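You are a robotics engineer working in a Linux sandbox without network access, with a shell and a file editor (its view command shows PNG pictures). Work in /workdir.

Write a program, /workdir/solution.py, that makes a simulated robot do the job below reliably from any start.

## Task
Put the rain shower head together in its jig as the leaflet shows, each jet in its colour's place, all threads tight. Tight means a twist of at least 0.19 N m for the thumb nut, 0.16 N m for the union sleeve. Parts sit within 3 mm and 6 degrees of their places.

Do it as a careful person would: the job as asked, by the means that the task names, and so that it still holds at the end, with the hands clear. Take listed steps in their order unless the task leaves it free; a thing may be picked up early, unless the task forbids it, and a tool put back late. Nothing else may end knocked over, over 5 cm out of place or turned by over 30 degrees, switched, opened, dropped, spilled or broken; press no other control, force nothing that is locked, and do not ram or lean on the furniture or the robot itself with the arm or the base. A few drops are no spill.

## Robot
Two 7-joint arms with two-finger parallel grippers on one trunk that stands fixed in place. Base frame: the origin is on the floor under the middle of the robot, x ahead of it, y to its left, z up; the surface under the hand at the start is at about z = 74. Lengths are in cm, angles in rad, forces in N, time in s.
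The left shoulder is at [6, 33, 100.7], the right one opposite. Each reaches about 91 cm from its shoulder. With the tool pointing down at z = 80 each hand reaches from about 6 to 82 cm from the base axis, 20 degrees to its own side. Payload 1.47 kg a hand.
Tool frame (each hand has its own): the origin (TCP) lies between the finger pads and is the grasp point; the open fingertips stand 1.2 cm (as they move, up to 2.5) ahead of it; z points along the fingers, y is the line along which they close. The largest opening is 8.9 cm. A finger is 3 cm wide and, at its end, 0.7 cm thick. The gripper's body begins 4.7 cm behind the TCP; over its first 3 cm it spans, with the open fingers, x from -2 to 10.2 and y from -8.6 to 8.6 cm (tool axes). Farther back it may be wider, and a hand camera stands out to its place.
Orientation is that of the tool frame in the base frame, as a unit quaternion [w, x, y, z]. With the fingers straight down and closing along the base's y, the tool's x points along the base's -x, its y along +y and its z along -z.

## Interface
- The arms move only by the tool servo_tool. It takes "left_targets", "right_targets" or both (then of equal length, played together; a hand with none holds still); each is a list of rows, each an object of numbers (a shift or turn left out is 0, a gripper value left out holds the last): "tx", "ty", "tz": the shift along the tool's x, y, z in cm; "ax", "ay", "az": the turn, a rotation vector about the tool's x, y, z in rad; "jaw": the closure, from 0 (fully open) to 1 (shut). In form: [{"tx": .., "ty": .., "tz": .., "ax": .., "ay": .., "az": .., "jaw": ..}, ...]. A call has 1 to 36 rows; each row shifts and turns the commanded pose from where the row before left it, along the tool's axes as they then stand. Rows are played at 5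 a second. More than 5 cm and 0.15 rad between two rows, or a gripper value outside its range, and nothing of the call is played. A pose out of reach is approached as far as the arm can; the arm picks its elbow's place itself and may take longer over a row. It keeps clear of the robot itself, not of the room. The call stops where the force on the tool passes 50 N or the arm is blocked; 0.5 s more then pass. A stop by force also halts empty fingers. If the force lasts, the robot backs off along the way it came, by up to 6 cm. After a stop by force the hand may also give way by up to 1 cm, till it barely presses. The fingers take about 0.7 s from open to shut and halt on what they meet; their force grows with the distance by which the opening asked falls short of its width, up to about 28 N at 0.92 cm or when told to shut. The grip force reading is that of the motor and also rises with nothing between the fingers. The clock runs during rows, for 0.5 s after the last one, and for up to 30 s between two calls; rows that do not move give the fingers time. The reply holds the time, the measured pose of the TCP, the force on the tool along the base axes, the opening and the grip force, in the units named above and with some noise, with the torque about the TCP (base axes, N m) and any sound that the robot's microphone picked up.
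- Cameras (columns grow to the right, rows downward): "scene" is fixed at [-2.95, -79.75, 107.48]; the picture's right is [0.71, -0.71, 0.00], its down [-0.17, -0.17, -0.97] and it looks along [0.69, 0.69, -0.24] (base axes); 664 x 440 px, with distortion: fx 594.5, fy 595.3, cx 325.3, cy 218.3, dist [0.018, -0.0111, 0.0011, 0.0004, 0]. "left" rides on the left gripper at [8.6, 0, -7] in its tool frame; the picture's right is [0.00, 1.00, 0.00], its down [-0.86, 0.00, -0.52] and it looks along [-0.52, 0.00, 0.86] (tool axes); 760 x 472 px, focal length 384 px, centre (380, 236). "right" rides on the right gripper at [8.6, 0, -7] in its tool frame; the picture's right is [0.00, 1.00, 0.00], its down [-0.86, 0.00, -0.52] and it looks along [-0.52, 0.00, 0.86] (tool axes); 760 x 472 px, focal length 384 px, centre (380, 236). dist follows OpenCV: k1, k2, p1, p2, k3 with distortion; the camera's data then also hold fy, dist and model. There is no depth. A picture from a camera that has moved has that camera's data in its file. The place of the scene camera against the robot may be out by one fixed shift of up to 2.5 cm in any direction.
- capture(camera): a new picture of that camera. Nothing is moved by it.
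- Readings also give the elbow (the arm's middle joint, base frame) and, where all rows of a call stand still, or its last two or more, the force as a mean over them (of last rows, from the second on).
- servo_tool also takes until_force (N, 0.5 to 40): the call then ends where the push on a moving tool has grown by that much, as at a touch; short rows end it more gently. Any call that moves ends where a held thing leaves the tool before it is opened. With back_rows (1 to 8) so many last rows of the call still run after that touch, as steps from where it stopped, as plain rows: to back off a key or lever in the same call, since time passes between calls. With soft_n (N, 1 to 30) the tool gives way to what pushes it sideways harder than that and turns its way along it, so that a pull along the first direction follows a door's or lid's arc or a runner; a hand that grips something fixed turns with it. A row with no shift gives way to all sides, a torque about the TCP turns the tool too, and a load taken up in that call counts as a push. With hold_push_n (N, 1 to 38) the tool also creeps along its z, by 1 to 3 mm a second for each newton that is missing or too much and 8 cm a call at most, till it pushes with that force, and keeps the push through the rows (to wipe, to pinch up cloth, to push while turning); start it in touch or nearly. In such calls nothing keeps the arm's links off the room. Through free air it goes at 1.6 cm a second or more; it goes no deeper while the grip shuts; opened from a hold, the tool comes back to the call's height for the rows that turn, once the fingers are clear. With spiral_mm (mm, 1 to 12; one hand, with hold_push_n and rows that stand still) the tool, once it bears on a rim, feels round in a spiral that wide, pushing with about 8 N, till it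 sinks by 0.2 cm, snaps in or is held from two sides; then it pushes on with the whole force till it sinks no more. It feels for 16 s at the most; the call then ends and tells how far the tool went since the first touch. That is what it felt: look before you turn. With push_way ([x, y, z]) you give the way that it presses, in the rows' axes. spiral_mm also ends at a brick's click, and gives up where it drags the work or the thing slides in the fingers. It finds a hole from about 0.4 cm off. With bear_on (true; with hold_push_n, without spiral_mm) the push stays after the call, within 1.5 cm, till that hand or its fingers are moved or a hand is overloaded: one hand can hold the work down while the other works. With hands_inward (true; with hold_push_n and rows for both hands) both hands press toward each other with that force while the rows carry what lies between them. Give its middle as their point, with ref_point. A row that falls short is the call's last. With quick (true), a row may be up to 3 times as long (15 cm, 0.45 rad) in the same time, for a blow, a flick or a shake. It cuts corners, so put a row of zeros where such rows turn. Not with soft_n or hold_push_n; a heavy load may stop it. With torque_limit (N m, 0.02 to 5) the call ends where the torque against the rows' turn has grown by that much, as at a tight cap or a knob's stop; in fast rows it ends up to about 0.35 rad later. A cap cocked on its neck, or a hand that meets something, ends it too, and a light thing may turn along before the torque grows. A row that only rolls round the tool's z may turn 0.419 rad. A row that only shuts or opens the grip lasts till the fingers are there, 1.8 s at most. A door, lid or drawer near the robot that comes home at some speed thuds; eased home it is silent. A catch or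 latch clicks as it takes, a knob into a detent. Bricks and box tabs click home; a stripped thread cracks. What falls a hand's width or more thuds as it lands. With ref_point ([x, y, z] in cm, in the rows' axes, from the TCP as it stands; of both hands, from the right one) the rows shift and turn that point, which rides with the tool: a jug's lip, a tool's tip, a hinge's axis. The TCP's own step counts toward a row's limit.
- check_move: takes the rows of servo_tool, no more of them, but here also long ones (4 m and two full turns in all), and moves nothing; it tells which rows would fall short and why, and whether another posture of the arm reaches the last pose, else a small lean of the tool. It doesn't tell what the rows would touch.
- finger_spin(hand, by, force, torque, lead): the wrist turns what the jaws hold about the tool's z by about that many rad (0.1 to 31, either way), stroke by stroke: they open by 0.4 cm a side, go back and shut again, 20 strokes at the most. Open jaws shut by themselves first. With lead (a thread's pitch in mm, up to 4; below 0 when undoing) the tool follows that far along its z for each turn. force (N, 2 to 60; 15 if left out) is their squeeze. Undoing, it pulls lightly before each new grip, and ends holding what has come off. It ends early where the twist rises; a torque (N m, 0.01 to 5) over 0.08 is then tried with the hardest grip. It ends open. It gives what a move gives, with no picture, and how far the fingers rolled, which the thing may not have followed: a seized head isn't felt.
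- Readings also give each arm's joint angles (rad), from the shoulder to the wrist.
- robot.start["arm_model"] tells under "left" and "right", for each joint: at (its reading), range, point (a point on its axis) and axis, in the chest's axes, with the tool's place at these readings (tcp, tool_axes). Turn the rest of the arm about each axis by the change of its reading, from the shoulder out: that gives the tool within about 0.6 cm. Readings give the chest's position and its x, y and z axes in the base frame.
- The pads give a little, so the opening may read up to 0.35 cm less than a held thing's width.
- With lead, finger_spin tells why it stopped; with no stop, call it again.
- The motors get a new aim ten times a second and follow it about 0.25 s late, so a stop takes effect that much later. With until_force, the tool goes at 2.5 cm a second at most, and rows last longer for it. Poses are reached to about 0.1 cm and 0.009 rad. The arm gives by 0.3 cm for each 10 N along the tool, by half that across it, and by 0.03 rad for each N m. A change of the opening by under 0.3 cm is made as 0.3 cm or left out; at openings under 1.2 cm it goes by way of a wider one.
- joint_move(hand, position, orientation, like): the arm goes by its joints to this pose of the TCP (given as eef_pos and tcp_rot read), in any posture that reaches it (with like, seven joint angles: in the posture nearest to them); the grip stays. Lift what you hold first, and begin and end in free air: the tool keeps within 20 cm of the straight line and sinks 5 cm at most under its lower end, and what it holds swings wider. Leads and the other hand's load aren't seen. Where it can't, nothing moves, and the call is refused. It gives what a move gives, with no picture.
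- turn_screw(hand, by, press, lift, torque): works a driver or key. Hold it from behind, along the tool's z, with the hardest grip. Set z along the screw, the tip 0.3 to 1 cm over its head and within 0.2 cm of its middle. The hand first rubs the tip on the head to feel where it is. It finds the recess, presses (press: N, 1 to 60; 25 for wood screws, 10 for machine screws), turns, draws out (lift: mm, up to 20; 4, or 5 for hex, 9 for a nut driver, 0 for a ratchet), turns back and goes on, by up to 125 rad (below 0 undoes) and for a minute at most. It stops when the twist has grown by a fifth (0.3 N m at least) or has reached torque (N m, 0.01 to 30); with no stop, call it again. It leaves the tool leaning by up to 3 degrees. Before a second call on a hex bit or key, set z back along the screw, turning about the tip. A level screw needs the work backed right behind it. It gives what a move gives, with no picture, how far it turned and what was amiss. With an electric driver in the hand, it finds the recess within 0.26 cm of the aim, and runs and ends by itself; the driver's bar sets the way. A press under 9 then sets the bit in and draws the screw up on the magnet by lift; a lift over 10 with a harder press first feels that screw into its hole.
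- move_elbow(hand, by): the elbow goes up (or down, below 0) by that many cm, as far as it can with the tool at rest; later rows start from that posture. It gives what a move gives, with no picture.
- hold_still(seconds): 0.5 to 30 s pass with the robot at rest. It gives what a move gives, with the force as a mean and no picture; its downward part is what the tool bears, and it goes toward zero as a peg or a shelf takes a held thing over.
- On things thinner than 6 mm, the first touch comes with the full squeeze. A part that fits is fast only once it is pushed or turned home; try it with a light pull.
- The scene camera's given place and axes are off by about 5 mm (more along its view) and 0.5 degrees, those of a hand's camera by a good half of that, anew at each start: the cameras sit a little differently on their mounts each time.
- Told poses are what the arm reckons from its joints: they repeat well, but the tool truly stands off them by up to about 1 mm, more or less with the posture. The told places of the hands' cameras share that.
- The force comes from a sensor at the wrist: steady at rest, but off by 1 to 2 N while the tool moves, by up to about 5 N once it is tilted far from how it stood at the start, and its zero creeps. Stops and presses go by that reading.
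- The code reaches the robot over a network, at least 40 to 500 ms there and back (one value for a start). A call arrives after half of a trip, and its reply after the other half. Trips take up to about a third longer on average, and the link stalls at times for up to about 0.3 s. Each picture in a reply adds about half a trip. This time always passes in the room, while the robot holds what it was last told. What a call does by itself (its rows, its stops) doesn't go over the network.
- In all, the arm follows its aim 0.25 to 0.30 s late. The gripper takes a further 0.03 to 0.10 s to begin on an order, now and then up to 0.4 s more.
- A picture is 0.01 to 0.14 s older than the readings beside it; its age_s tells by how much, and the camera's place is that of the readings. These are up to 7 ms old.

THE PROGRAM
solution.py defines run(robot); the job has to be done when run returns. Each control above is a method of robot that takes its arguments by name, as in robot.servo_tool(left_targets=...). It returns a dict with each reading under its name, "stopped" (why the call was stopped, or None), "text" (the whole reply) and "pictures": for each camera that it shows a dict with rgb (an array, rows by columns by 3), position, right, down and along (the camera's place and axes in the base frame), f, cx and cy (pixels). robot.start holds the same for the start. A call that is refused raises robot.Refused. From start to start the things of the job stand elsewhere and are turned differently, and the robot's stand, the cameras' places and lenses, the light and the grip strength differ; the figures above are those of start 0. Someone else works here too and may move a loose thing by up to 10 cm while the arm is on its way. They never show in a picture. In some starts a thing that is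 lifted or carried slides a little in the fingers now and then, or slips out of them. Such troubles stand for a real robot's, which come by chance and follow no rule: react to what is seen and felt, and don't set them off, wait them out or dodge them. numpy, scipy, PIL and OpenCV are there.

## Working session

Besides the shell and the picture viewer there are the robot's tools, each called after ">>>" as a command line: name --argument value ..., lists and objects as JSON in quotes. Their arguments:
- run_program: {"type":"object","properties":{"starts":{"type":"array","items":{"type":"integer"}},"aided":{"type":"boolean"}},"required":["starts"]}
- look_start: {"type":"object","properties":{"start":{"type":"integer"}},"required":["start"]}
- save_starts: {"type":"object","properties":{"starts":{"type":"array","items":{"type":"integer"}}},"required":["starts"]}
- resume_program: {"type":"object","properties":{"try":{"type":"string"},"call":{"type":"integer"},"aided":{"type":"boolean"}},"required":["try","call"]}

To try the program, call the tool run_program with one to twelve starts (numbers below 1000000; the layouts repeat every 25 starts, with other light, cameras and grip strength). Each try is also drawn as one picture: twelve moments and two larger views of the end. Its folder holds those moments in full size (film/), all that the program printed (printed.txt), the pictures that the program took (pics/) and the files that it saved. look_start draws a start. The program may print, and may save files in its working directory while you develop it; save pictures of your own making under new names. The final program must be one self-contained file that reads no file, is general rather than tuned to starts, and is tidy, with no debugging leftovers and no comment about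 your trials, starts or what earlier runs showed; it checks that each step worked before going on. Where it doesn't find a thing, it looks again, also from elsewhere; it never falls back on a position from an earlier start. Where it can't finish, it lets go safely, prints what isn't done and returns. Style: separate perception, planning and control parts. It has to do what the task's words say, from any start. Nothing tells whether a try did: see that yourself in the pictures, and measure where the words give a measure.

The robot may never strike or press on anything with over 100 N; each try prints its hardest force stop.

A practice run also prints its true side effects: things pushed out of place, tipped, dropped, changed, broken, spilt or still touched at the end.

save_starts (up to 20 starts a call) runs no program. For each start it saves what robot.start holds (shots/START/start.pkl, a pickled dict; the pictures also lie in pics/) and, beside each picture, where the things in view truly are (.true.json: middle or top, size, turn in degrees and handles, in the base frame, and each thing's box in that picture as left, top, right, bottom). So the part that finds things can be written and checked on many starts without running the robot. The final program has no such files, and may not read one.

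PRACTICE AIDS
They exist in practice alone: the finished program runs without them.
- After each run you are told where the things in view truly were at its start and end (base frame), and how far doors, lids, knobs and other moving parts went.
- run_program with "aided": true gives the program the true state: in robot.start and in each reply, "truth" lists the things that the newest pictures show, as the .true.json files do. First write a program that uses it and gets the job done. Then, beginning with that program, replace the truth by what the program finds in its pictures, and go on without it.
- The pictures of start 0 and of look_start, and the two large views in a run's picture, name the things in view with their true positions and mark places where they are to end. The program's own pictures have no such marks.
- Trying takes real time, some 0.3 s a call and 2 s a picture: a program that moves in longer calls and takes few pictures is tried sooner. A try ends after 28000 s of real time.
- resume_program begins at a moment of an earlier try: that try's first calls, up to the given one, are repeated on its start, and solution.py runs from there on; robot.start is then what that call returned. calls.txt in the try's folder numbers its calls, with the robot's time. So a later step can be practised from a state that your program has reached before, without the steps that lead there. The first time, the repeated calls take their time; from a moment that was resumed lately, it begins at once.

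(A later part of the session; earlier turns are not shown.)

```bash
cd /workdir && python3 dev/ev.py 029 | cut -c150-1200
```

```text
0.[ok .39] T0.[ok .36] #880 lim moved (k4 z4.8 t0 .86) #947 slv SLIP right (k6 z5.7 t91 .58) rg r [-108 -28>30 59] (k7 z5.8 t0 .77) T20[.54] T0.[ok .51]
t130 .55) (k7 none) (k9 z5.3 t130 .57) rg r [-4 42>0 57] #815 nut SLIP right (k11 z4.7 t1 .87) T45[.31] T0.[ok .30] T0.[ok .30] T0.[ok .29] T0.[ok .28] T20[.34] T0.[ok .42]
T5.[LOOSE .36] T0.[ok .29] T0.[ok .41] T0.[ok .37] T0.[ok .41] T19[.27] T0.[ok .29]
4.7 t1 .92) T44[.34] T0.[ok .38] T0.[ok .35] T0.[ok .32] T0.[ok .33] T19[.48] T0.[ok .58]
[ok .50]
 T0.[ok .39] T0.[ok .37] #1191 slv SLIP left (k5 z5.8 t0 .79) #1230 slv SLIP left (k7 z5.7 t89 .61) rg r [33 42>30 43] (k8 z5.7 t90 .53) rg r [30 -15>30 59] (k9 z5.8 t0 .80) T18[.23] T0.[ok .30]
k .36] T0.[ok .34] T0.[ok .33] T19[.41] T0.[ok .51]
ok .38] T0.[ok .37] T19[.50] T0.[ok .56]
0.[ok .37]
k .36] T0.[ok .31] T0.[ok .36] T0.[ok .23] T19[.34] T0.[ok .47]
```

```bash
cd /workdir && cat src/1_models.py
```

```text
"""Assembles the rain shower head in its jig with two arms and their hand cameras.

The file has five parts: models of the things, perception, planning, control and
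the job itself. Lengths are in cm, angles in rad, forces in N and torques in N m.
"""
import copy
import itertools
from collections import Counter
from contextlib import suppress
from dataclasses import dataclass

import cv2
import numpy as np
from scipy.ndimage import distance_transform_edt, map_coordinates, maximum_filter
from scipy.optimize import least_squares
from scipy.spatial.transform import Rotation

# =============================================================================
# Models
# =============================================================================

DEG = np.pi / 180
UP = np.array([0.0, 0.0, 1.0])
TABLE_Z = 74.0
MAX_OPENING = 8.89
LEAFLET_HALF, LEAFLET_HEIGHT, LEAFLET_SLOPE = 21.0, 27.0, 63 * DEG


def unit(v):
    v = np.asarray(v, float)
    return v / np.maximum(np.linalg.norm(v, axis=-1, keepdims=True), 1e-9)


def xyz(x, y, z):
    return np.stack(np.broadcast_arrays(x, y, z), axis=-1).astype(float)


def turn(vector):
    return Rotation.from_rotvec(vector).as_matrix()


def heading(yaw):
    return xyz(np.cos(yaw), np.sin(yaw), 0)


def leaning(tilt, yaw):
    """The turn that tips what is upright by tilt toward yaw."""
    return turn(tilt * heading(yaw + np.pi / 2))


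def bearing(v):
    return np.arctan2(v[1], v[0])


def wrap(angle, period=2 * np.pi):
    return (angle + period / 2) % period - period / 2


def flat_distance(a, b):
    return float(np.hypot(a[0] - b[0], a[1] - b[1]))


class Pose:
    """A rigid placement: calling it maps points from its own frame to the outer one."""

    def __init__(self, p, R=None):
        self.p = np.array(p, float)
        self.R = np.eye(3) if R is None else R

    def __call__(self, points):
        return np.asarray(points) @ self.R.T + self.p

    def __matmul__(self, other):
        return Pose(self(other.p), self.R @ other.R)

    def inverse(self):
        return Pose(-self.p @ self.R, self.R.T)

    def shifted(self, by):
        return Pose(self.p + by, self.R)

    def raised(self, by):
        return self.shifted(by * UP)

    def turned(self, vector, about):
        R = turn(vector)
        return Pose(about + R @ (self.p - about), R @ self.R)

    @property
    def axis(self):
        return self.R[:, 2]

    @property
    def tilt(self):
        return float(np.arccos(np.clip(self.R[2, 2], -1, 1)))

    @property
    def yaw(self):
        return bearing(self.R[:, 0])


def circle(radius, z, x=0.0, y=0.0):
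    """Edge elements of a level circle: rows of a point and its tangent."""
    a = np.linspace(0, 2 * np.pi, int(14 + 14 * radius), endpoint=False)
    return np.hstack([radius * heading(a) + [x, y, z], heading(a + np.pi / 2)])


def line(start, end, step=0.3):
    start, end = np.asarray(start, float), np.asarray(end, float)
    n = max(1, int(np.linalg.norm(end - start) / step))
    points = start + np.outer((np.arange(n) + 0.5) / n, end - start)
    return np.hstack([points, np.tile(unit(end - start), (n, 1))])


def corners(half, z=0.0):
    return xyz(half * np.array([1, -1, -1, 1]), half * np.array([1, 1, -1, -1]), z)


def square(half, z):
    c = corners(half, z)
    return np.vstack([line(c[i - 1], c[i], 0.6) for i in range(4)])


@dataclass
class Hold:
    """Where a part is gripped: its width there, and two heights over its foot."""
    width: float
    lowest: float           # of the finger pads
    pinch: float            # of the middle of the gripped face


class Round:
    """A turned part, standing on its foot at the origin: cylinders (radius, from, to)."""

    def __init__(self, name, colour, sections, bores=(0, 0), ball=None, rests=(), steady=0.0, hold=None):
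        self.name, self.colour, self.sections, self.hold = name, colour, sections, hold
        self.steady = steady        # let go within this tilt, it falls back on its foot
        self.ball = ball            # radius and height of a spherical section
        self.rests = rests          # tilts at which it can lie on a level surface
        self.height = sections[-1][2]
        self.middle = UP * self.height / 2
        self._z = np.arange(-0.1, self.height + 0.1, 0.02)
        self._r = np.full_like(self._z, -1.0)
        for r, z0, z1 in sections:
            self._r[(self._z > z0 + 0.02) & (self._z < z1 - 0.02)] = r
        if ball:
            bulge = ball[0] ** 2 - (self._z - ball[1]) ** 2
            self._r = np.where(bulge > 0, np.maximum(self._r, np.sqrt(abs(bulge))), self._r)
        self.radius = self._r.max()
        radii = [0] + [r for r, _, _ in sections] + [0]
        rims = [circle(r, z) for r, z in zip(bores, (0, self.height)) if r]
        for i, (r, z0, z1) in enumerate(sections):
            rims += [circle(r, z) for z, beside in ((z0, radii[i]), (z1, radii[i + 2])) if r > beside]
        self._rims = np.vstack(rims)
        ends = ((sections[0][0], bores[0], 0), (sections[-1][0], bores[1], self.height))
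        self._skin = np.vstack([circle((r + bore) / 2, z) for r, bore, z in ends]
                               + [circle(r, (z0 + z1) / 2) for r, z0, z1 in sections])[:, :3]

    def _in_sight(self, points, eye):
        steps = np.geomspace(0.08, 5.0, 26)[:, None, None]
        way = points + steps * unit(eye - points)
        inside = np.hypot(way[..., 0], way[..., 1]) < np.interp(way[..., 2], self._z, self._r) - 0.03
        return ~inside.any(axis=0)

    def edges(self, eye):
        """The rims and outlines that show from eye."""
        found = [self._rims]
        for (r, z0, z1), side in itertools.product(self.sections, (-1, 1)):
            if np.hypot(*eye[:2]) > r + 0.15 * abs(eye[2]):
                at = r * heading(bearing(eye) + side * np.arccos(r / np.hypot(*eye[:2])))
                found.append(line(at + z0 * UP, at + z1 * UP))
        if self.ball:
            facing = Rotation.align_vectors([eye - self.ball[1] * UP], [UP])[0].as_matrix()
            ring = circle(self.ball[0], 0)
            found.append(np.hstack([ring[:, :3] @ facing.T + self.ball[1] * UP, ring[:, 3:] @ facing.T]))
        found = np.vstack(found)
        return found[self._in_sight(found[:, :3], eye)]

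    def skin(self, eye):
        """Surface points that show the part's colour from eye."""
        return self._skin[self._in_sight(self._skin, eye)]

    def depth(self, tilt):
        """How far the lowest point lies under the middle at this tilt."""
        solid = self._r > 0
        along = (self.middle[2] - self._z[solid]) * np.cos(tilt) + 0.03 * abs(np.cos(tilt))
        return float((along + self._r[solid] * np.sin(tilt)).max())

    def resting(self, middle, floor, tilt=0.0, yaw=0.0):
        """The pose on a level floor, with the top leaning toward yaw."""
        R = leaning(tilt, yaw)
        return Pose([middle[0], middle[1], floor + self.depth(tilt)] - R @ self.middle, R)


class Flat:
    """A square part: fixed edges, and round posts that stand on it."""

    def __init__(self, name, colour, half, height, rims, skin, posts=(), hold=None):
        self.name, self.colour, self.half, self.height, self.hold = name, colour, half, height, hold
        self.middle = UP * height / 2
        self._rims, self._skin, self._posts = np.vstack(rims), skin, posts

    def edges(self, eye):
        return np.vstack([self._rims] + [post.edges(eye - at) + [*at, 0, 0, 0] for post, at in self._posts])

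    def skin(self, eye):
        return self._skin


def jet(name, colour):
    return Round(name, colour, [(1.12, 0, 0.6), (1.45, 0.6, 0.85), (0.88, 0.85, 2.0)], (0.48, 0.48),
                 rests=(61 * DEG, 115 * DEG), steady=32 * DEG, hold=Hold(1.76, 1.05, 1.55))


RAIN_JET, MIST_JET, MASSAGE_JET = jet("rain jet", "blue"), jet("mist jet", "white"), jet("massage jet", "red")
NUT = Round("thumb nut", "gold", [(0.9, 0, 0.4), (1.24, 0.4, 1.5)], (0.3, 0.3),
            rests=(90 * DEG,), steady=32 * DEG, hold=Hold(2.54, 0.28, 0.95))
LIMITER = Round("flow limiter", "green", [(0.81, 0, 0.7), (1.25, 0.7, 1.6)], (0.45, 0.47),
                rests=(58 * DEG, 90 * DEG), steady=22 * DEG, hold=Hold(2.5, 0.8, 1.15))
BALL_JOINT = Round("ball joint", "gold", [(0.38, 0, 0.5), (0.74, 2.12, 4.7)], (0, 0.57), ball=(1.06, 1.35),
                   rests=(96 * DEG,), hold=Hold(1.46, 3.0, 3.8))
SLEEVE = Round("union sleeve", "steel", [(1.75, 0, 3.5)], (1.35, 0.875),
               rests=(90 * DEG,), steady=22 * DEG, hold=Hold(3.5, 1.5, 2.3))
FILTER = Round("inlet filter", "gold", [(0.47, 0, 1.03), (0.92, 1.03, 2.0)], (0, 0.38),
               rests=(64 * DEG, 90 * DEG), steady=5 * DEG, hold=Hold(1.9, 1.1, 1.5))
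KIT = {RAIN_JET: 4, MIST_JET: 4, MASSAGE_JET: 1, NUT: 4, LIMITER: 1, BALL_JOINT: 1, SLEEVE: 1, FILTER: 1}

# The face plate's frame has its origin in the middle of its upper face.
PLATE_LEVEL = 0.95          # that face over the table
RIM_HEIGHT = 0.6
JIG_HALF = 9.4
HOLE_PITCH, HOLE_RADIUS = 4.2, 1.19
HOLES = [xyz(i, k, 0) * HOLE_PITCH for i in (1, 0, -1) for k in (1, 0, -1)]
JET_FOR_HOLE = [(MASSAGE_JET, MIST_JET, RAIN_JET)[np.count_nonzero(hole)] for hole in HOLES]
SEAL_WALL = 7.22            # from the seal frame's middle to the middle of a wall
STUD_FEET = corners(6.3)
STUD = Round("stud", "gold", [(0.27, 0, 3.05)])
STUD_END = Round("stud end", "gold", [(0.28, 0, 1.0)])
SPIGOT = Round("spigot", "gold", [(1.31, 0, 2.43)], (0, 0.89))
PIPE_END = Round("pipe end", "gold", [(0.73, 0, 1.0)], (0, 0.56))
STUD_POSTS = [(STUD, foot) for foot in STUD_FEET]
STUD_SKIN = np.vstack([STUD_FEET + z * UP for z in (2.3, 2.6, 2.9)])

COVER = Flat("back cover", "steel", 8.0, 1.34, [square(8.0, 1.34)] + [circle(0.4, 1.34, *at[:2]) for at in STUD_FEET],
             square(7.0, 1.34)[::3, :3], [(SPIGOT, 1.34 * UP)], Hold(2.6, 1.7, 2.7))
SEAL = Flat("seal frame", "orange", 7.45, 1.6, [square(7.45, 1.6), square(7.0, 1.6)], square(SEAL_WALL, 1.6)[:, :3],
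            hold=Hold(0.45, 0.75, 1.2))
JIG = Flat("jig", "black", JIG_HALF, RIM_HEIGHT,
           [square(half, z) for half, z in ((7.7, RIM_HEIGHT), (8.0, RIM_HEIGHT), (JIG_HALF, 0), (JIG_HALF, -PLATE_LEVEL))],
           square(8.7, 0)[:, :3])
ON_PLATE = (RAIN_JET, MIST_JET, MASSAGE_JET, SEAL, COVER)


def face_plate(filled=()):
    """The face plate as it looks with jets in the holes of these numbers."""
    rims = [circle(1.45, 0.3, *at[:2]) if i in filled else circle(HOLE_RADIUS, 0, *at[:2])
            for i, at in enumerate(HOLES)]
    return Flat("face plate", "gold", 8.0, 0.0, rims, STUD_SKIN, STUD_POSTS)


def fingertip(opening):
    """How far the fingertips stand ahead of the TCP; they swing on links 5.5 cm long."""
    return np.sqrt(5.5 ** 2 - (opening / 2 - 0.9) ** 2) - 2.98


def finger_blocks(opening):
    """The corners of the convex pieces of both fingers, in the tool frame."""
    pieces = [(1.5, 0.0, 4.2, 0.7, 0.7), (0.6, 0.8, 4.2, 1.35, 1.35), (1.9, 4.1, 7.5, 1.2, 4.2)]
    return [np.array([[x, side * (opening / 2 + y), fingertip(opening) - back]
                      for back, thick in ((front, thin), (rear, thick))
                      for y in (0, thick) for x in (-half, half)])
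            for side in (-1, 1) for half, front, rear, thin, thick in pieces]
```

```bash
cd /workdir && cat src/2_perception.py
```

```text
# =============================================================================
# Perception
# =============================================================================

CAMERA_IN_TOOL = Pose([8.63, 0, -7.0], turn([0, -31.15 * DEG, 0]) @ turn(90 * DEG * UP))
CELL = 0.4                  # of the maps seen from above
MAP_X, MAP_Y = np.meshgrid(np.arange(20, 112, CELL), np.arange(-76, 76, CELL), indexing="ij")
WORK_AREA = xyz(*np.meshgrid(range(45, 80), range(-55, 56)), TABLE_Z)


def ramp(value, zero, one):
    return np.clip((value - zero) / (one - zero), 0, 1)


# How well a pixel shows a colour, from its redness, blueness and brightness
# (all logarithmic, and taken against the table's).
COLOURS = {
    "table": lambda r, b, v: ramp(np.hypot(r, b), 0.13, 0.07),
    "blue": lambda r, b, v: ramp(b - r, 0.2, 0.45),
    "red": lambda r, b, v: ramp(r, 0.45, 0.7) * ramp(b, -0.35, -0.2),
    "green": lambda r, b, v: ramp(r, -0.1, -0.25) * ramp(b, 0.05, -0.1),
    "gold": lambda r, b, v: ramp(b - 0.3 * np.maximum(v, 0), -0.18, -0.35) * ramp(r, -0.05, 0.1),
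    "orange": lambda r, b, v: ramp(r + 0.3 * b, 0.22, 0.32) * ramp(b, -0.2, -0.35),
    "white": lambda r, b, v: ramp(np.hypot(r - 0.19, b - 0.13), 0.19, 0.12) * ramp(v, -0.4, 0.0),
    "steel": lambda r, b, v: ramp(np.hypot(r - 0.2, b - 0.07), 0.2, 0.14),
    "black": lambda r, b, v: ramp(v, -0.3, -0.55) * ramp(np.hypot(r, b), 0.07, 0.13),
}


def doubled(directions):
    """The directions with their angles doubled, so that opposite ones become the same."""
    x, y = directions.T
    return np.stack([x * x - y * y, 2 * x * y], axis=-1)


def edge_grain(rgb, faint):
    """For each pixel the doubled direction of its edge, the shorter the fainter the edge is."""
    gx, gy = (cv2.Sobel(np.log(rgb + 12), cv2.CV_32F, *order, scale=1 / 8) for order in ((1, 0), (0, 1)))
    xx, yy, xy = (gx * gx).sum(2), (gy * gy).sum(2), (gx * gy).sum(2)
    return np.dstack([xx - yy, 2 * xy]) / (xx + yy + faint ** 2)[..., None]


class Camera:
    """What has been learnt about one hand camera."""

    def __init__(self):
        self.mount = np.zeros(6)    # its shift and turn from the told place, in its own axes
        self.offset = np.zeros(3)   # from its arm's reckoning to the frame that both arms share
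        self.table_tone = None      # the table's redness, blueness and brightness in its last picture


class View:
    """A hand camera's picture, with its geometry and its colour and edge maps."""

    def __init__(self, picture, camera, opening):
        self.camera = camera
        self.told = Pose(picture["position"], np.column_stack([picture[k] for k in ("right", "down", "along")]))
        self.f = picture["f"]
        self.centre = np.array([picture["cx"], picture["cy"]]) - 0.5
        self.rgb = cv2.GaussianBlur(np.asarray(picture["rgb"], np.float32), (0, 0), 0.8)
        self.grain = edge_grain(self.rgb, 0.05)
        self.clear = np.zeros(self.rgb.shape[:2], np.uint8)
        self.clear[3:-3, 3:-3] = 1
        for piece in finger_blocks(opening):
            self.hide(self.tool(piece), 3 if camera.mount.any() else 24)
        red, green, blue = np.moveaxis(np.log(self.rgb + 12), -1, 0)
        tone = np.dstack([red - green, blue - green, green])
        camera.table_tone = self._table_tone(tone, camera.table_tone)
        self.tone = tone - camera.table_tone

    def _table_tone(self, tone, guess):
        """The tone of the table in this picture, or the guess if it shows too little of it."""
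        if guess is None:
            guess = np.median(tone[self.at(self.project(WORK_AREA[self.sees(WORK_AREA)]))], axis=0)
        sample = tone[::4, ::4].reshape(-1, 3)
        table = sample[np.linalg.norm(sample[:, :2] - guess[:2], axis=1) < 0.13]
        return np.median(table, axis=0) if len(table) > 0.1 * len(sample) else guess

    @property
    def pose(self):
        return self.told.shifted(self.camera.offset) @ Pose(self.camera.mount[:3], turn(self.camera.mount[3:]))

    @property
    def tool(self):
        return self.told.shifted(self.camera.offset) @ CAMERA_IN_TOOL.inverse()

    def blurred(self):
        """A copy with wider edges, for a coarse search."""
        twin = copy.copy(self)
        twin.grain = edge_grain(cv2.GaussianBlur(self.rgb, (0, 0), 2.2), 0.02) * (self.grain != 0)
        return twin

    def without(self, things):
        """A copy that lacks the edges of these things."""
        twin = copy.copy(self)
        twin.grain, twin.clear = self.grain.copy(), self.clear.copy()
        for thing in things:
            points, pixels, normals = self.outline(thing.shape, thing.pose)
            known = np.zeros_like(self.grain)
            for pixel, normal, scale in zip(pixels, normals, self.f / np.linalg.norm(points - self.pose.p, axis=1)):
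                ends = np.round(pixel + np.outer([-0.3, 0.3], scale * normal[::-1] * [1, -1])).astype(int).tolist()
                cv2.line(known, *ends, doubled(normal).tolist(), int(3 + 0.3 * scale))
            index = np.nonzero(known[..., 0])
            twin.grain[index] *= (known[index] * unit(self.grain[index])).sum(1, keepdims=True) < 0.7
        return twin

    def project(self, points):
        local = self.pose.inverse()(points)
        return self.f * local[..., :2] / np.maximum(local[..., 2:], 0.5) + self.centre

    def on_level(self, pixels, z):
        """Where the rays through these pixels meet the level z."""
        pose = self.pose
        rays = np.insert((pixels - self.centre) / self.f, 2, 1, axis=-1) @ pose.R.T
        return pose.p + rays * (z - pose.p[2]) / np.minimum(rays[..., 2:], -0.05)

    def hide(self, points, margin):
        """Leaves the outline of these points, and margin pixels round it, out of account."""
        points = points[self.pose.inverse()(points)[:, 2] > 0]
        if len(points):
            hull = cv2.convexHull(self.project(points).round().astype(np.int32))
            cv2.fillConvexPoly(self.clear, hull, 0)
            cv2.polylines(self.clear, [hull], True, 0, 2 * margin)

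    def at(self, pixels):
        """The index of the nearest pixels; what lies outside falls on the unclear border."""
        rows, cols = self.clear.shape
        return (np.clip(pixels[..., 1] + 0.5, 0, rows - 1).astype(int),
                np.clip(pixels[..., 0] + 0.5, 0, cols - 1).astype(int))

    def sees(self, points):
        return self.clear[self.at(self.project(points))] > 0

    def colour(self, name, index):
        return COLOURS[name](*np.moveaxis(self.tone[index], -1, 0))

    def edginess(self, blur, index):
        return 3 * cv2.GaussianBlur(np.linalg.norm(self.grain, axis=-1), (0, 0), blur)[index]

    def outline(self, shape, pose):
        """The shape's visible edge points, with their pixels and normals in the picture."""
        edges = shape.edges(pose.inverse()(self.pose.p))
        points = pose(edges[:, :3])
        pixels = self.project(points)
        along = unit(self.project(points + 0.01 * edges[:, 3:] @ pose.R.T) - pixels)
        return points, pixels, along[:, ::-1] * [1, -1]

    def nearest_edges(self, pixels, normals, reach):
        """How far along each normal the picture has an edge, and a weight for it."""
        steps = np.arange(-reach - 0.75, reach + 0.8, 0.25)
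        way = pixels[:, None] + normals[:, None] * steps[:, None]
        values = np.stack([map_coordinates(self.rgb[..., c], [way[..., 1], way[..., 0]], order=1, mode="nearest")
                           for c in range(3)], axis=-1)
        rise = np.linalg.norm(values[:, 6:] - values[:, :-6], axis=-1)
        steps = steps[3:-3]
        peak = np.zeros_like(rise, bool)
        peak[:, 1:-1] = (rise[:, 1:-1] >= rise[:, :-2]) & (rise[:, 1:-1] > rise[:, 2:])
        contrast = peak * rise / (values[:, 3:-3].mean(-1) + 25)
        best = (contrast * np.exp(-0.7 * (steps / reach) ** 2)).argmax(axis=1)
        weight = ramp(contrast[np.arange(len(best)), best], 0.04, 0.2) * self.clear[self.at(pixels)]
        return steps[best], weight


def rarity(directions):
    """Weights that make all edge directions count alike, so that a straight line can't pass for a part."""
    weight = 1 / (3 + ramp(directions @ directions.T, 0.7, 1).sum(1))
    return weight / weight.mean()


def match(shape, pose, views, shifts=np.zeros((1, 3)), by_colour=False):
    """How well the views show the shape at pose (0 to 1), for each of the shifts. Glare and
    shade change a part's colour, so that counts in full only where parts are to be told apart."""
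    edge, edge_count, tint, tint_count = np.zeros((4, len(shifts)))
    needed = 1.0
    for view in views:
        points, _, normals = view.outline(shape, pose)
        index = view.at(view.project(points + shifts[:, None]))
        weight = view.clear[index] * (rarity(doubled(normals)) if by_colour and shape in KIT else 1)
        edge += ((view.grain[index] * doubled(normals)).sum(-1) * weight).sum(-1)
        edge_count += weight.sum(-1)
        needed = max(needed, min(0.6 * len(points), 60))
        skin = pose(shape.skin(pose.inverse()(view.pose.p)))
        index = view.at(view.project(skin + shifts[:, None]))
        tint += (view.colour(shape.colour, index) * view.clear[index]).sum(-1)
        tint_count += view.clear[index].sum(-1)
    colour = ramp(tint / np.maximum(tint_count, 1), 0.1, 0.5)
    return edge / np.maximum(edge_count, needed) * (colour if by_colour else 0.8 + 0.2 * colour)


def slide(shape, pose, views, reach, step, by_colour=False):
    """The best match, and its pose, among level shifts of up to reach."""
    ticks = np.arange(-reach, reach + step / 2, step)
    shifts = xyz(*np.meshgrid(ticks, ticks), 0).reshape(-1, 3)
    scores = match(shape, pose, views, shifts, by_colour)
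    return float(scores.max()), pose.shifted(shifts[scores.argmax()])


def edge_equations(shape, pose, view, reach):
    """The misfit of each edge element, its weight, and how it changes with a shift of the shape
    and a turn about its middle."""
    points, pixels, normals = view.outline(shape, pose)
    misfit, weight = view.nearest_edges(pixels, normals, reach)
    local = view.pose.inverse()(points)
    pull = view.f / local[:, 2:] * np.column_stack([normals, -(normals * local[:, :2]).sum(1) / local[:, 2]])
    pull = pull @ view.pose.R.T
    return misfit, weight, np.hstack([pull, np.cross(points - pose(shape.middle), pull)])


def robust_step(jacobian, misfit, weight, moved, play, tolerance):
    """A least-squares step that discounts outliers and keeps moved + step near 0, within play."""
    step = np.zeros(len(play))
    for _ in range(6):
        w = 0.25 * weight / (1 + ((misfit - jacobian @ step) / tolerance) ** 2)
        step = np.linalg.solve((jacobian.T * w) @ jacobian + np.diag(play ** -2.0),
                               jacobian.T @ (w * misfit) - moved / play ** 2)
    return step


def fit(shape, pose, views, play, axes=np.eye(3), reaches=(4, 3, 2, 2)):
    """Draws the shape's edges onto the views'. play tells how far the pose may be out:
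    three shifts and three turns along the given axes."""
    basis = np.kron(np.eye(2), axes)
    play, moved = np.maximum(play, 1e-5), np.zeros(6)
    for reach in reaches:
        misfit, weight, jacobian = map(np.concatenate, zip(*(edge_equations(shape, pose, v, reach) for v in views)))
        step = robust_step(jacobian @ basis, misfit, weight, moved, play, 0.3 * reach)
        moved += step
        step = basis @ step
        pose = pose.turned(step[3:], pose(shape.middle)).shifted(step[:3])
    return pose


def calibrate(camera, views, plate):
    """Finds how the camera sits on its mount from views of the empty face plate,
    taken from several sides. Returns the plate's pose as that arm has it."""
    shape, marks = face_plate(), np.vstack([HOLES, STUD_SKIN[-4:]])
    play = np.array([1, 1, 0.06, 0.1] + [0.3] * 3 + [0.01] * 3)
    seen = [fit(shape, slide(shape, plate, [view], 1.5, 0.1)[1], [view], [1, 1, 1, 0.01, 0.01, 0.1], reaches=(7, 5, 3, 2))
            for view in views]
    targets = [view.project(pose(marks)) for view, pose in zip(views, seen)]

    def placed(values):
        camera.mount = values[4:]
        return plate.turned(values[3] * UP, plate.p).shifted(values[:3])

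    def misfit(values):
        points = placed(values)(marks)
        return np.r_[np.ravel([view.project(points) - target for view, target in zip(views, targets)]) / 2, values / play]

    return placed(least_squares(misfit, 0 * play, x_scale=play, loss="soft_l1").x)


def from_above(views, feature, z, measure=View.colour):
    """A map of how well the views show the feature, by default a colour, at level z, and of how many see each cell."""
    total, count = np.zeros((2, *MAP_X.shape), np.float32)
    for view in views:
        index = view.at(view.project(xyz(MAP_X, MAP_Y, z)))
        total += measure(view, feature, index) * view.clear[index]
        count += view.clear[index]
    return total / np.maximum(count, 1), count


def find_pattern(views, z, bands, size=15):
    """The best pose for a pattern at level z. bands: (colour, weight, test), where test picks
    the cells, by their offsets from the pattern's origin, that count for that colour."""
    maps = {colour: from_above(views, colour, z)[0] for colour, _, _ in bands}
    ticks = np.arange(-int(size / CELL), int(size / CELL) + 1) * CELL
    x, y = np.meshgrid(ticks, ticks, indexing="ij")
    best_score, best_pose = -np.inf, None
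    for yaw in np.arange(-45, 45, 2.5) * DEG:
        u, v = x * np.cos(yaw) + y * np.sin(yaw), y * np.cos(yaw) - x * np.sin(yaw)
        score = 0
        for colour, weight, test in bands:
            cells = test(u, v).astype(np.float32)
            score = score + cv2.filter2D(maps[colour], -1, weight * cells / cells.sum(), borderType=cv2.BORDER_CONSTANT)
        if score.max() > best_score:
            cell = score.argmax()
            best_score, best_pose = score.max(), Pose([MAP_X.flat[cell], MAP_Y.flat[cell], z], turn(yaw * UP))
    return best_score, best_pose


def band(inner, outer):
    return lambda u, v: (np.maximum(abs(u), abs(v)) >= inner) & (np.maximum(abs(u), abs(v)) <= outer)


def strip(near, far, inner, outer):
    return lambda u, v: (u >= near) & (u <= far) & (abs(v) >= inner) & (abs(v) <= outer)


def in_holes(u, v):
    return band(0, 6)(u, v) & (np.hypot(wrap(u, HOLE_PITCH), wrap(v, HOLE_PITCH)) < 1.0)


PATTERNS = {
    "face plate": [("black", 1, band(8.2, 9.2)), ("black", 1, in_holes), ("black", -2, band(5.8, 7.2)),
                   ("table", 0.5, band(10.2, 11)), ("table", -1, band(0, 9))],
    "seal frame": [("orange", 2, band(6.9, 7.6)), ("orange", -1, band(4.8, 5.8)), ("orange", -1, band(8.6, 9.6))],
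    "back cover": [("steel", 1, band(4, 7.8)), ("black", -1, band(4, 9.6)), ("table", 1, band(8.4, 9.6)),
                   ("gold", 0.7, band(0, 1.2))],
    "leaflet": [("white", 1, strip(0, 1.5, 0, LEAFLET_HALF)), ("table", -1, strip(0, 3, 0, LEAFLET_HALF)),
                ("table", 2, strip(-2, 0, 0, LEAFLET_HALF)),
                ("table", 0.3, strip(0, 2, LEAFLET_HALF, LEAFLET_HALF + 3))],
}
LEVEL_PLAY = np.array([1, 1, 0.03, 0, 0, 0.2])
FREE_PLAY = np.array([1, 1, 0.4, 0.25, 0.25, 0.25])
SURE, LIKELY = 0.55, 0.38   # scores of a match


@dataclass(eq=False)
class Thing:
    """A part where it was last seen."""
    shape: object
    pose: Pose
    score: float = 1.0

    @property
    def middle(self):
        return self.pose(self.shape.middle)

    @property
    def upright(self):
        return self.pose.tilt < (5 if self.shape in KIT else 2.5) * DEG


def best(things):
    return max(things, key=lambda thing: thing.score)


def settle(shape, pose, views, reach, play=LEVEL_PLAY, axes=np.eye(3), by_colour=False):
    """The shape as the views show it within reach of pose."""
    pose = fit(shape, slide(shape, pose, views, reach, max(0.04, reach / 10), by_colour)[1], views, play, axes)
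    return Thing(shape, pose, float(match(shape, pose, views, by_colour=by_colour)[0]))


def loosened(shape, pose, views, by_colour=False):
    """The shape as the views show it near pose, at any height and tilt."""
    pose = fit(shape, pose, views, FREE_PLAY, reaches=(7, 5, 3, 2, 2))
    return Thing(shape, pose, float(match(shape, pose, views, by_colour=by_colour)[0]))


def find_seated(shape, goal, views):
    """The part, if the views plainly show it at or next to goal; else None."""
    seen = settle(shape, goal, views, 0.4)
    if shape not in KIT:
        seen = loosened(shape, seen.pose, views)
        return seen if seen.score > 0.7 else None
    return seen if seen.score > 0.6 and flat_distance(seen.pose.p, goal.p) < 0.28 else None


def find_held(held, view):
    """The held part, in the tool frame, slid along the pads to where the view shows it."""
    slides = np.arange(-0.9, 0.91, 0.03)
    shifts = np.outer(slides, unit(np.cross([0, 1, 0], held.pose.axis if held.shape is SEAL else UP)))
    scores = match(held.shape, view.tool @ held.pose, [view], shifts @ view.tool.R.T) * (1 - 0.3 * abs(slides))
    return Thing(held.shape, held.pose.shifted(shifts[scores.argmax()]), float(scores.max()))


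def find_sagged(held, view):
    """The held part, in the tool frame, swung about its top to where the view shows it: a long part
    that is lifted by one end sags in the pads."""
    shape, tool = held.shape, view.tool
    pose = fit(shape, tool @ held.pose, [view], [0.2, 0.02, 0.2, 0, 0, 0], tool.R, (8, 5, 3, 2))
    poses = [pose.turned(sag * tool.R[:, 1], pose(shape.height * UP)) for sag in np.arange(-2, 14, 0.5) * DEG]
    return best(Thing(shape, tool.inverse() @ pose, float(match(shape, pose, [view])[0])) for pose in poses)


def find_flat(shape, views, level):
    """The best candidate for a square part whose origin is at this level."""
    pose = find_pattern(views, level + 0.7 * shape.height, PATTERNS[shape.name])[1].raised(-0.7 * shape.height)
    return best(settle(shape, pose.turned(swing * DEG * UP, pose.p), views, 0.8, by_colour=True)
                for swing in (-6, -3, 0, 3, 6))


def find_leaflet(views):
    """The middle of the leaflet's lower edge, with x pointing under it, or None."""
    score, pose = find_pattern(views, TABLE_Z, PATTERNS["leaflet"], LEAFLET_HALF + 4)
    return pose if score > 1.6 else None


def find_table(views):
    """A map of the table top."""
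    tint, count = from_above(views, "table", TABLE_Z)
    green = cv2.morphologyEx((tint * count > 0.7).astype(np.uint8), cv2.MORPH_OPEN, np.ones((9, 9)))
    return cv2.fillConvexPoly(np.zeros_like(green), cv2.convexHull(cv2.findNonZero(green)), 1)


def find_clutter(views, bare):
    """The middle, yaw and half sizes of each large patch that isn't table where it should be bare."""
    tint, count = from_above(views, "table", TABLE_Z + 1)
    patches = cv2.morphologyEx(((tint < 0.4) & (count > 1) & bare).astype(np.uint8), cv2.MORPH_OPEN, np.ones((5, 5)))
    found = []
    for contour in cv2.findContours(patches.T.copy(), cv2.RETR_EXTERNAL, cv2.CHAIN_APPROX_SIMPLE)[0]:
        middle, size, angle = cv2.minAreaRect(contour)
        if 25 < cv2.contourArea(contour) * CELL ** 2 < 400:
            found.append((np.array(middle) * CELL + [MAP_X[0, 0], MAP_Y[0, 0]], angle * DEG,
                          (np.array(size) + 1.5) * CELL / 2))
    return found


def spots(views, feature, z, measure=View.colour):
    """The places at level z where the views show a patch of the feature, the plainest first."""
    tint = from_above(views, feature, z, measure)[0]
    blob = cv2.GaussianBlur(tint, (0, 0), 0.8 / CELL) - cv2.GaussianBlur(tint, (0, 0), 3.0 / CELL)
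    peaks = (blob == maximum_filter(blob, 7)) & (blob > 0.12)
    return xyz(MAP_X[peaks], MAP_Y[peaks], z)[np.argsort(-blob[peaks])]


def best_views(views, point, count=3):
    """The nearest of the views that show the point and what is round it."""
    showing = [view for view in views if view.sees(point + corners(1.0)).sum() >= 3]
    return sorted(showing, key=lambda view: np.linalg.norm(view.pose.p - point))[:count]


def find_standing(shape, spot, floor, views):
    return settle(shape, shape.resting(spot, floor), views, 1.5 if shape.height > 3 else 1.0, by_colour=True)


def find_fallen(shape, spot, floor, views):
    """The best match near spot among all the ways in which a round part can rest on a level floor."""
    coarse = [view.blurred() for view in views]
    poses = [slide(shape, shape.resting(spot, floor, tilt), coarse, 1.2, 0.15, True)[1] for tilt in (0, np.pi)]
    for tilt in shape.rests:
        found = [slide(shape, shape.resting(spot, floor, tilt, yaw), coarse, 1.4, 0.2, True)
                 for yaw in np.arange(0, 360, 15) * DEG]
        poses += [pose for _, pose in sorted(found, key=lambda pair: -pair[0])[:5]]
    return best(settle(shape, pose, views, 0.12, [1, 1, 0.05, 0.03, 0.03, 0.5], by_colour=True) for pose in poses)


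def find_askew(shape, middle, views, attitudes, reach=1.0):
    """The best match for a shape that is propped on other things: near middle, or up to 3 cm higher."""
    coarse, ticks = [view.blurred() for view in views], np.linspace(-reach, reach, 9)
    shifts = xyz(*np.meshgrid(ticks, ticks, np.arange(-0.9, 3.1, 0.35))).reshape(-1, 3)
    found = []
    for R in attitudes:
        pose = Pose(middle - R @ shape.middle, R)
        scores = match(shape, pose, coarse, shifts, True)
        found.append(Thing(shape, pose.shifted(shifts[scores.argmax()]), scores.max()))
    found.sort(key=lambda thing: -thing.score)
    return best(loosened(shape, fit(shape, thing.pose, views, FREE_PLAY, reaches=[7 * reach]), views, True)
                for thing in found[:12])


def tilts_up_to(limit, step):
    """Attitudes, about step degrees apart, that lean by up to limit degrees."""
    return [leaning(tilt, yaw) for tilt in np.arange(0, limit + 1, step) * DEG
            for yaw in np.linspace(0, 2 * np.pi, int(360 / step * np.sin(tilt)) + 1, endpoint=False)]


def find_propped(thing, views):
    """The best match near the thing in any attitude that it can take on top of others."""
    shape = thing.shape
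    if shape in KIT:
        return find_askew(shape, thing.middle, views, tilts_up_to(180, 20))
    if shape is SEAL:
        attitudes = [R @ turn((thing.pose.yaw + swing * DEG) * UP) for R in tilts_up_to(20, 5) for swing in (-4, 0, 4)]
        return find_askew(shape, thing.middle, views, attitudes, 2.0)
    spigot = find_askew(SPIGOT, thing.pose(shape.height * UP + SPIGOT.middle), views, tilts_up_to(24, 8), 1.6).pose
    poses = [spigot @ Pose(-shape.height * UP, turn(yaw * DEG * UP)) for yaw in range(0, 90, 6)]
    return best(loosened(shape, fit(shape, pose, views, FREE_PLAY, reaches=(18, 12)), views, True) for pose in poses)
```

```bash
cd /workdir && cat src/3_scene.py
```

```text
def block(middle, yaw, half_x, half_y, radius, top):
    """An obstacle: a rectangle, grown by radius, that reaches from the table up to top."""
    return [middle[0], middle[1], yaw, half_x, half_y, radius, top]


def frame_blocks(pose, middle, half_width, height):
    walls = pose(middle * heading(np.arange(4) * 90 * DEG) + height * UP)
    return [block(wall, pose.yaw + i * 90 * DEG, half_width, middle + half_width, 0, wall[2])
            for i, wall in enumerate(walls)]


def blocks_of(thing):
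    shape, pose = thing.shape, thing.pose
    if shape is SEAL:
        return frame_blocks(pose, SEAL_WALL, shape.half - SEAL_WALL, shape.height)
    if shape is COVER:
        face = pose @ Pose(shape.height * UP)
        return [block(face.p, pose.yaw, shape.half, shape.half, 0, face.p[2])] + blocks_of(Thing(SPIGOT, face))
    if thing.upright:
        sections = shape.sections + ([(shape.ball[0], 0, sum(shape.ball))] if shape.ball else [])
        return [block(pose.p, 0, 0, 0, r, pose.p[2] + z1) for r, _, z1 in sections]
    return [block(thing.middle, bearing(pose.axis), max(0, shape.height / 2 - 0.7) * np.sin(pose.tilt), 0,
                  shape.radius, thing.middle[2] + shape.depth(np.pi - pose.tilt))]


def plan_distance(points, blocks):
    """The distance, seen from above, from each point (rows) to each block (columns)."""
    x, y, yaw, half_x, half_y, radius, _ = np.reshape(blocks, (-1, 7)).T
    dx, dy = points[:, :1] - x, points[:, 1:2] - y
    u = abs(dx * np.cos(yaw) + dy * np.sin(yaw)) - half_x
    v = abs(dy * np.cos(yaw) - dx * np.sin(yaw)) - half_y
    return np.hypot(np.maximum(u, 0), np.maximum(v, 0)) + np.minimum(np.maximum(u, v), 0) - radius


class Scene:
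    """What is known of the table and the things on it."""

    def __init__(self, views, plate, leaflet):
        self.plate, self.leaflet = plate, leaflet
        table = np.pad(find_table(views), 1)
        self.inland = (distance_transform_edt(table) - distance_transform_edt(1 - table))[1:-1, 1:-1] * CELL
        self.loose, self.built, self.clutter = [], [], []
        self.tried = []         # the grips that have been tried on the part in hand
        self.variety = 0.0      # how much chance goes into the choice of a move

    def note_clutter(self, views):
        """Takes what else lies on the table for obstacles."""
        cells = xyz(MAP_X, MAP_Y, TABLE_Z).reshape(-1, 3)
        known = np.minimum(plan_distance(cells, self.blocks()).min(1), self.leaflet_distance(cells) - 6)
        bare = (known.reshape(MAP_X.shape) > 0.5) & (self.inland > 2)
        self.clutter = [block(middle, yaw, *half, 0, TABLE_Z + 1.7) for middle, yaw, half in find_clutter(views, bare)]

    def blocks(self, without=()):
        plate = self.plate
        found = [block(plate.p, plate.yaw, JIG_HALF, JIG_HALF, 0, plate.p[2])] + self.clutter
        found += frame_blocks(plate, JIG_HALF - 0.95, 0.95, RIM_HEIGHT)
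        found += [block(foot, 0, 0, 0, STUD.radius, foot[2] + STUD.height) for foot in plate(STUD_FEET)]
        found += [b for thing in self.loose + self.built if thing not in without for b in blocks_of(thing)]
        return np.array(found)

    def leaflet_distance(self, points):
        u, v, w = self.leaflet.inverse()(points).T
        return np.max([w * np.cos(LEAFLET_SLOPE) - u * np.sin(LEAFLET_SLOPE), w - LEAFLET_HEIGHT,
                       abs(v) - LEAFLET_HALF - 0.5], axis=0)

    def from_edge(self, point):
        """How far the point lies inside the table's edge."""
        cell = np.round((point[:2] - [MAP_X[0, 0], MAP_Y[0, 0]]) / CELL).astype(int)
        return self.inland[tuple(np.clip(cell, 0, np.array(MAP_X.shape) - 1))]

    def floors(self):
        """The blocks that are wide enough for a part to lie on."""
        return [b for b in self.blocks() if min(b[3:5]) > 2]

    def floor_at(self, point):
        return max([TABLE_Z] + [b[6] for b in self.floors() if plan_distance(point[None], b) < 0])

    def on_jig(self, point):
        return abs(self.plate.inverse()(point)[:2]).max() < JIG_HALF

    def missing(self, shape):
        return KIT.get(shape, 1) - sum(thing.shape is shape for thing in self.loose + self.built)

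    def has_room(self, point, gap):
        """Whether a small part can be there: on the table, and gap or more from other small things."""
        narrow = [b for b in self.blocks() if min(b[3:5]) < 0.5]
        return (self.from_edge(point) > -2 and self.leaflet_distance(point[None])[0] > 1
                and plan_distance(point[None], narrow).min() > gap)

    def take_stock(self, views):
        """Adds the parts that the views plainly show standing."""
        things = [find_flat(shape, views, TABLE_Z) for shape in (SEAL, COVER)]
        things += [find_standing(shape, spot, floor, best_views(views, spot))
                   for shape in KIT for spot, floor in self._candidates(shape, views)]
        for thing in sorted(things, key=lambda thing: -thing.score):
            plain = thing.score > SURE and (thing.shape not in KIT or self.has_room(thing.middle, 0.5))
            if plain and self.missing(thing.shape):
                self.loose.append(thing)

    def leads(self, shape, views):
        """Where the views seem to show a missing part, the likeliest first."""
        views = self._unexplained(views, self._open_things())
        if shape is SEAL:
            things = [find_flat(shape, views, TABLE_Z + rise) for rise in (0, 1, 2)]
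        elif shape is COVER:
            spigots = [find_standing(SPIGOT, spot, level, best_views(views, spot))
                       for level in TABLE_Z + shape.height + np.arange(0, 4.5, 0.8)
                       for spot in spots(views, SPIGOT.colour, level + 1.5)[:12] if best_views(views, spot)]
            spigots = [spigot for spigot in spigots if spigot.score > 0.3]
            things = [Thing(shape, spigot.pose.raised(-shape.height), spigot.score / 2) for spigot in spigots]
            things.append(find_flat(shape, views, TABLE_Z))
        else:
            places = itertools.chain(self._candidates(shape, views), self._odd_places(shape, views))
            things = [find_fallen(shape, spot, floor, best_views(views, spot)) for spot, floor in places]
        leads = []
        for thing in sorted(things, key=lambda thing: -thing.score):
            apart = all(flat_distance(thing.middle, lead.middle) > 2 for lead in leads)
            if thing.score > (0.15 if shape in KIT else 0.05) and apart and self._is_new(thing):
                leads.append(thing)
        return leads

    def identify(self, guess, views):
        """The poses in which close views may show the part near guess."""
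        shape, views = guess.shape, self._unexplained(views, self._open_things(guess.shape.colour))
        found = [loosened(shape, settle(shape, guess.pose, views, 0.8).pose, views, True), find_propped(guess, views)]
        for spot in [guess.middle, *spots(views, shape.colour, guess.middle[2])] if shape in KIT else []:
            if flat_distance(spot, guess.middle) < 5:
                found.append(find_fallen(shape, spot, self.floor_at(spot), views))
                found[-1].score += 0.06
        return [thing for thing in found if thing.score > LIKELY and self._is_new(thing) and not self._is_sunk(thing)]

    def _unexplained(self, views, things):
        """The views without the edges of these things and without the leaflet."""
        up, across = np.meshgrid(np.linspace(0, LEAFLET_HEIGHT, 20), np.linspace(-LEAFLET_HALF, LEAFLET_HALF, 30))
        sheet = self.leaflet(xyz(up / np.tan(LEAFLET_SLOPE), 1.04 * across, up).reshape(-1, 3))
        views = [view.without(things) for view in views]
        for view in views:
            view.hide(sheet, 6)
        return views

    def _open_things(self, colour=None):
        """The known things that aren't covered, or those of them that have this colour."""
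        things = [thing for thing in self.loose + self.built
                  if thing.pose(thing.shape.height * UP)[2] > self.floor_at(thing.middle) - 0.2]
        things += [Thing(SPIGOT, thing.pose @ Pose(COVER.height * UP)) for thing in things if thing.shape is COVER]
        things += [Thing(JIG, self.plate)] + [Thing(STUD, Pose(foot)) for foot in self.plate(STUD_FEET)]
        return [thing for thing in things if colour in (None, thing.shape.colour)]

    def _is_new(self, thing):
        return all(np.linalg.norm(thing.middle - other.middle) > 1.3 for other in self._open_things(thing.shape.colour)
                   if thing.shape in KIT and other.shape in (*KIT, SPIGOT))

    def _is_sunk(self, thing):
        """Whether a small part would reach into what it rests on, as only a jet in a hole does."""
        floor = self.floor_at(thing.middle)
        floor -= 0.75 if floor == self.plate.p[2] else 0.17
        return thing.shape in KIT and thing.middle[2] - thing.shape.depth(thing.pose.tilt) < floor

    def _candidates(self, shape, views):
        for floor in {TABLE_Z} | {b[6] for b in self.floors()}:
            for spot in spots(views, shape.colour, floor + min(0.7 * shape.height, 2.2)):
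                if self.floor_at(spot) == floor and self.has_room(spot, 0.3) and best_views(views, spot):
                    yield spot, floor

    def _odd_places(self, shape, views):
        """On the steel of the shower head, where pale parts don't stand out by their colour."""
        floor = self.floor_at(self.plate.p)
        if floor == self.plate.p[2]:
            views = [view.without([Thing(face_plate(), self.plate)]) for view in views]
        for spot in spots(views, 3, floor + 0.75 * shape.height, View.edginess):
            if self.on_jig(spot) and self.has_room(spot, 0) and best_views(views, spot):
                yield spot, floor
```

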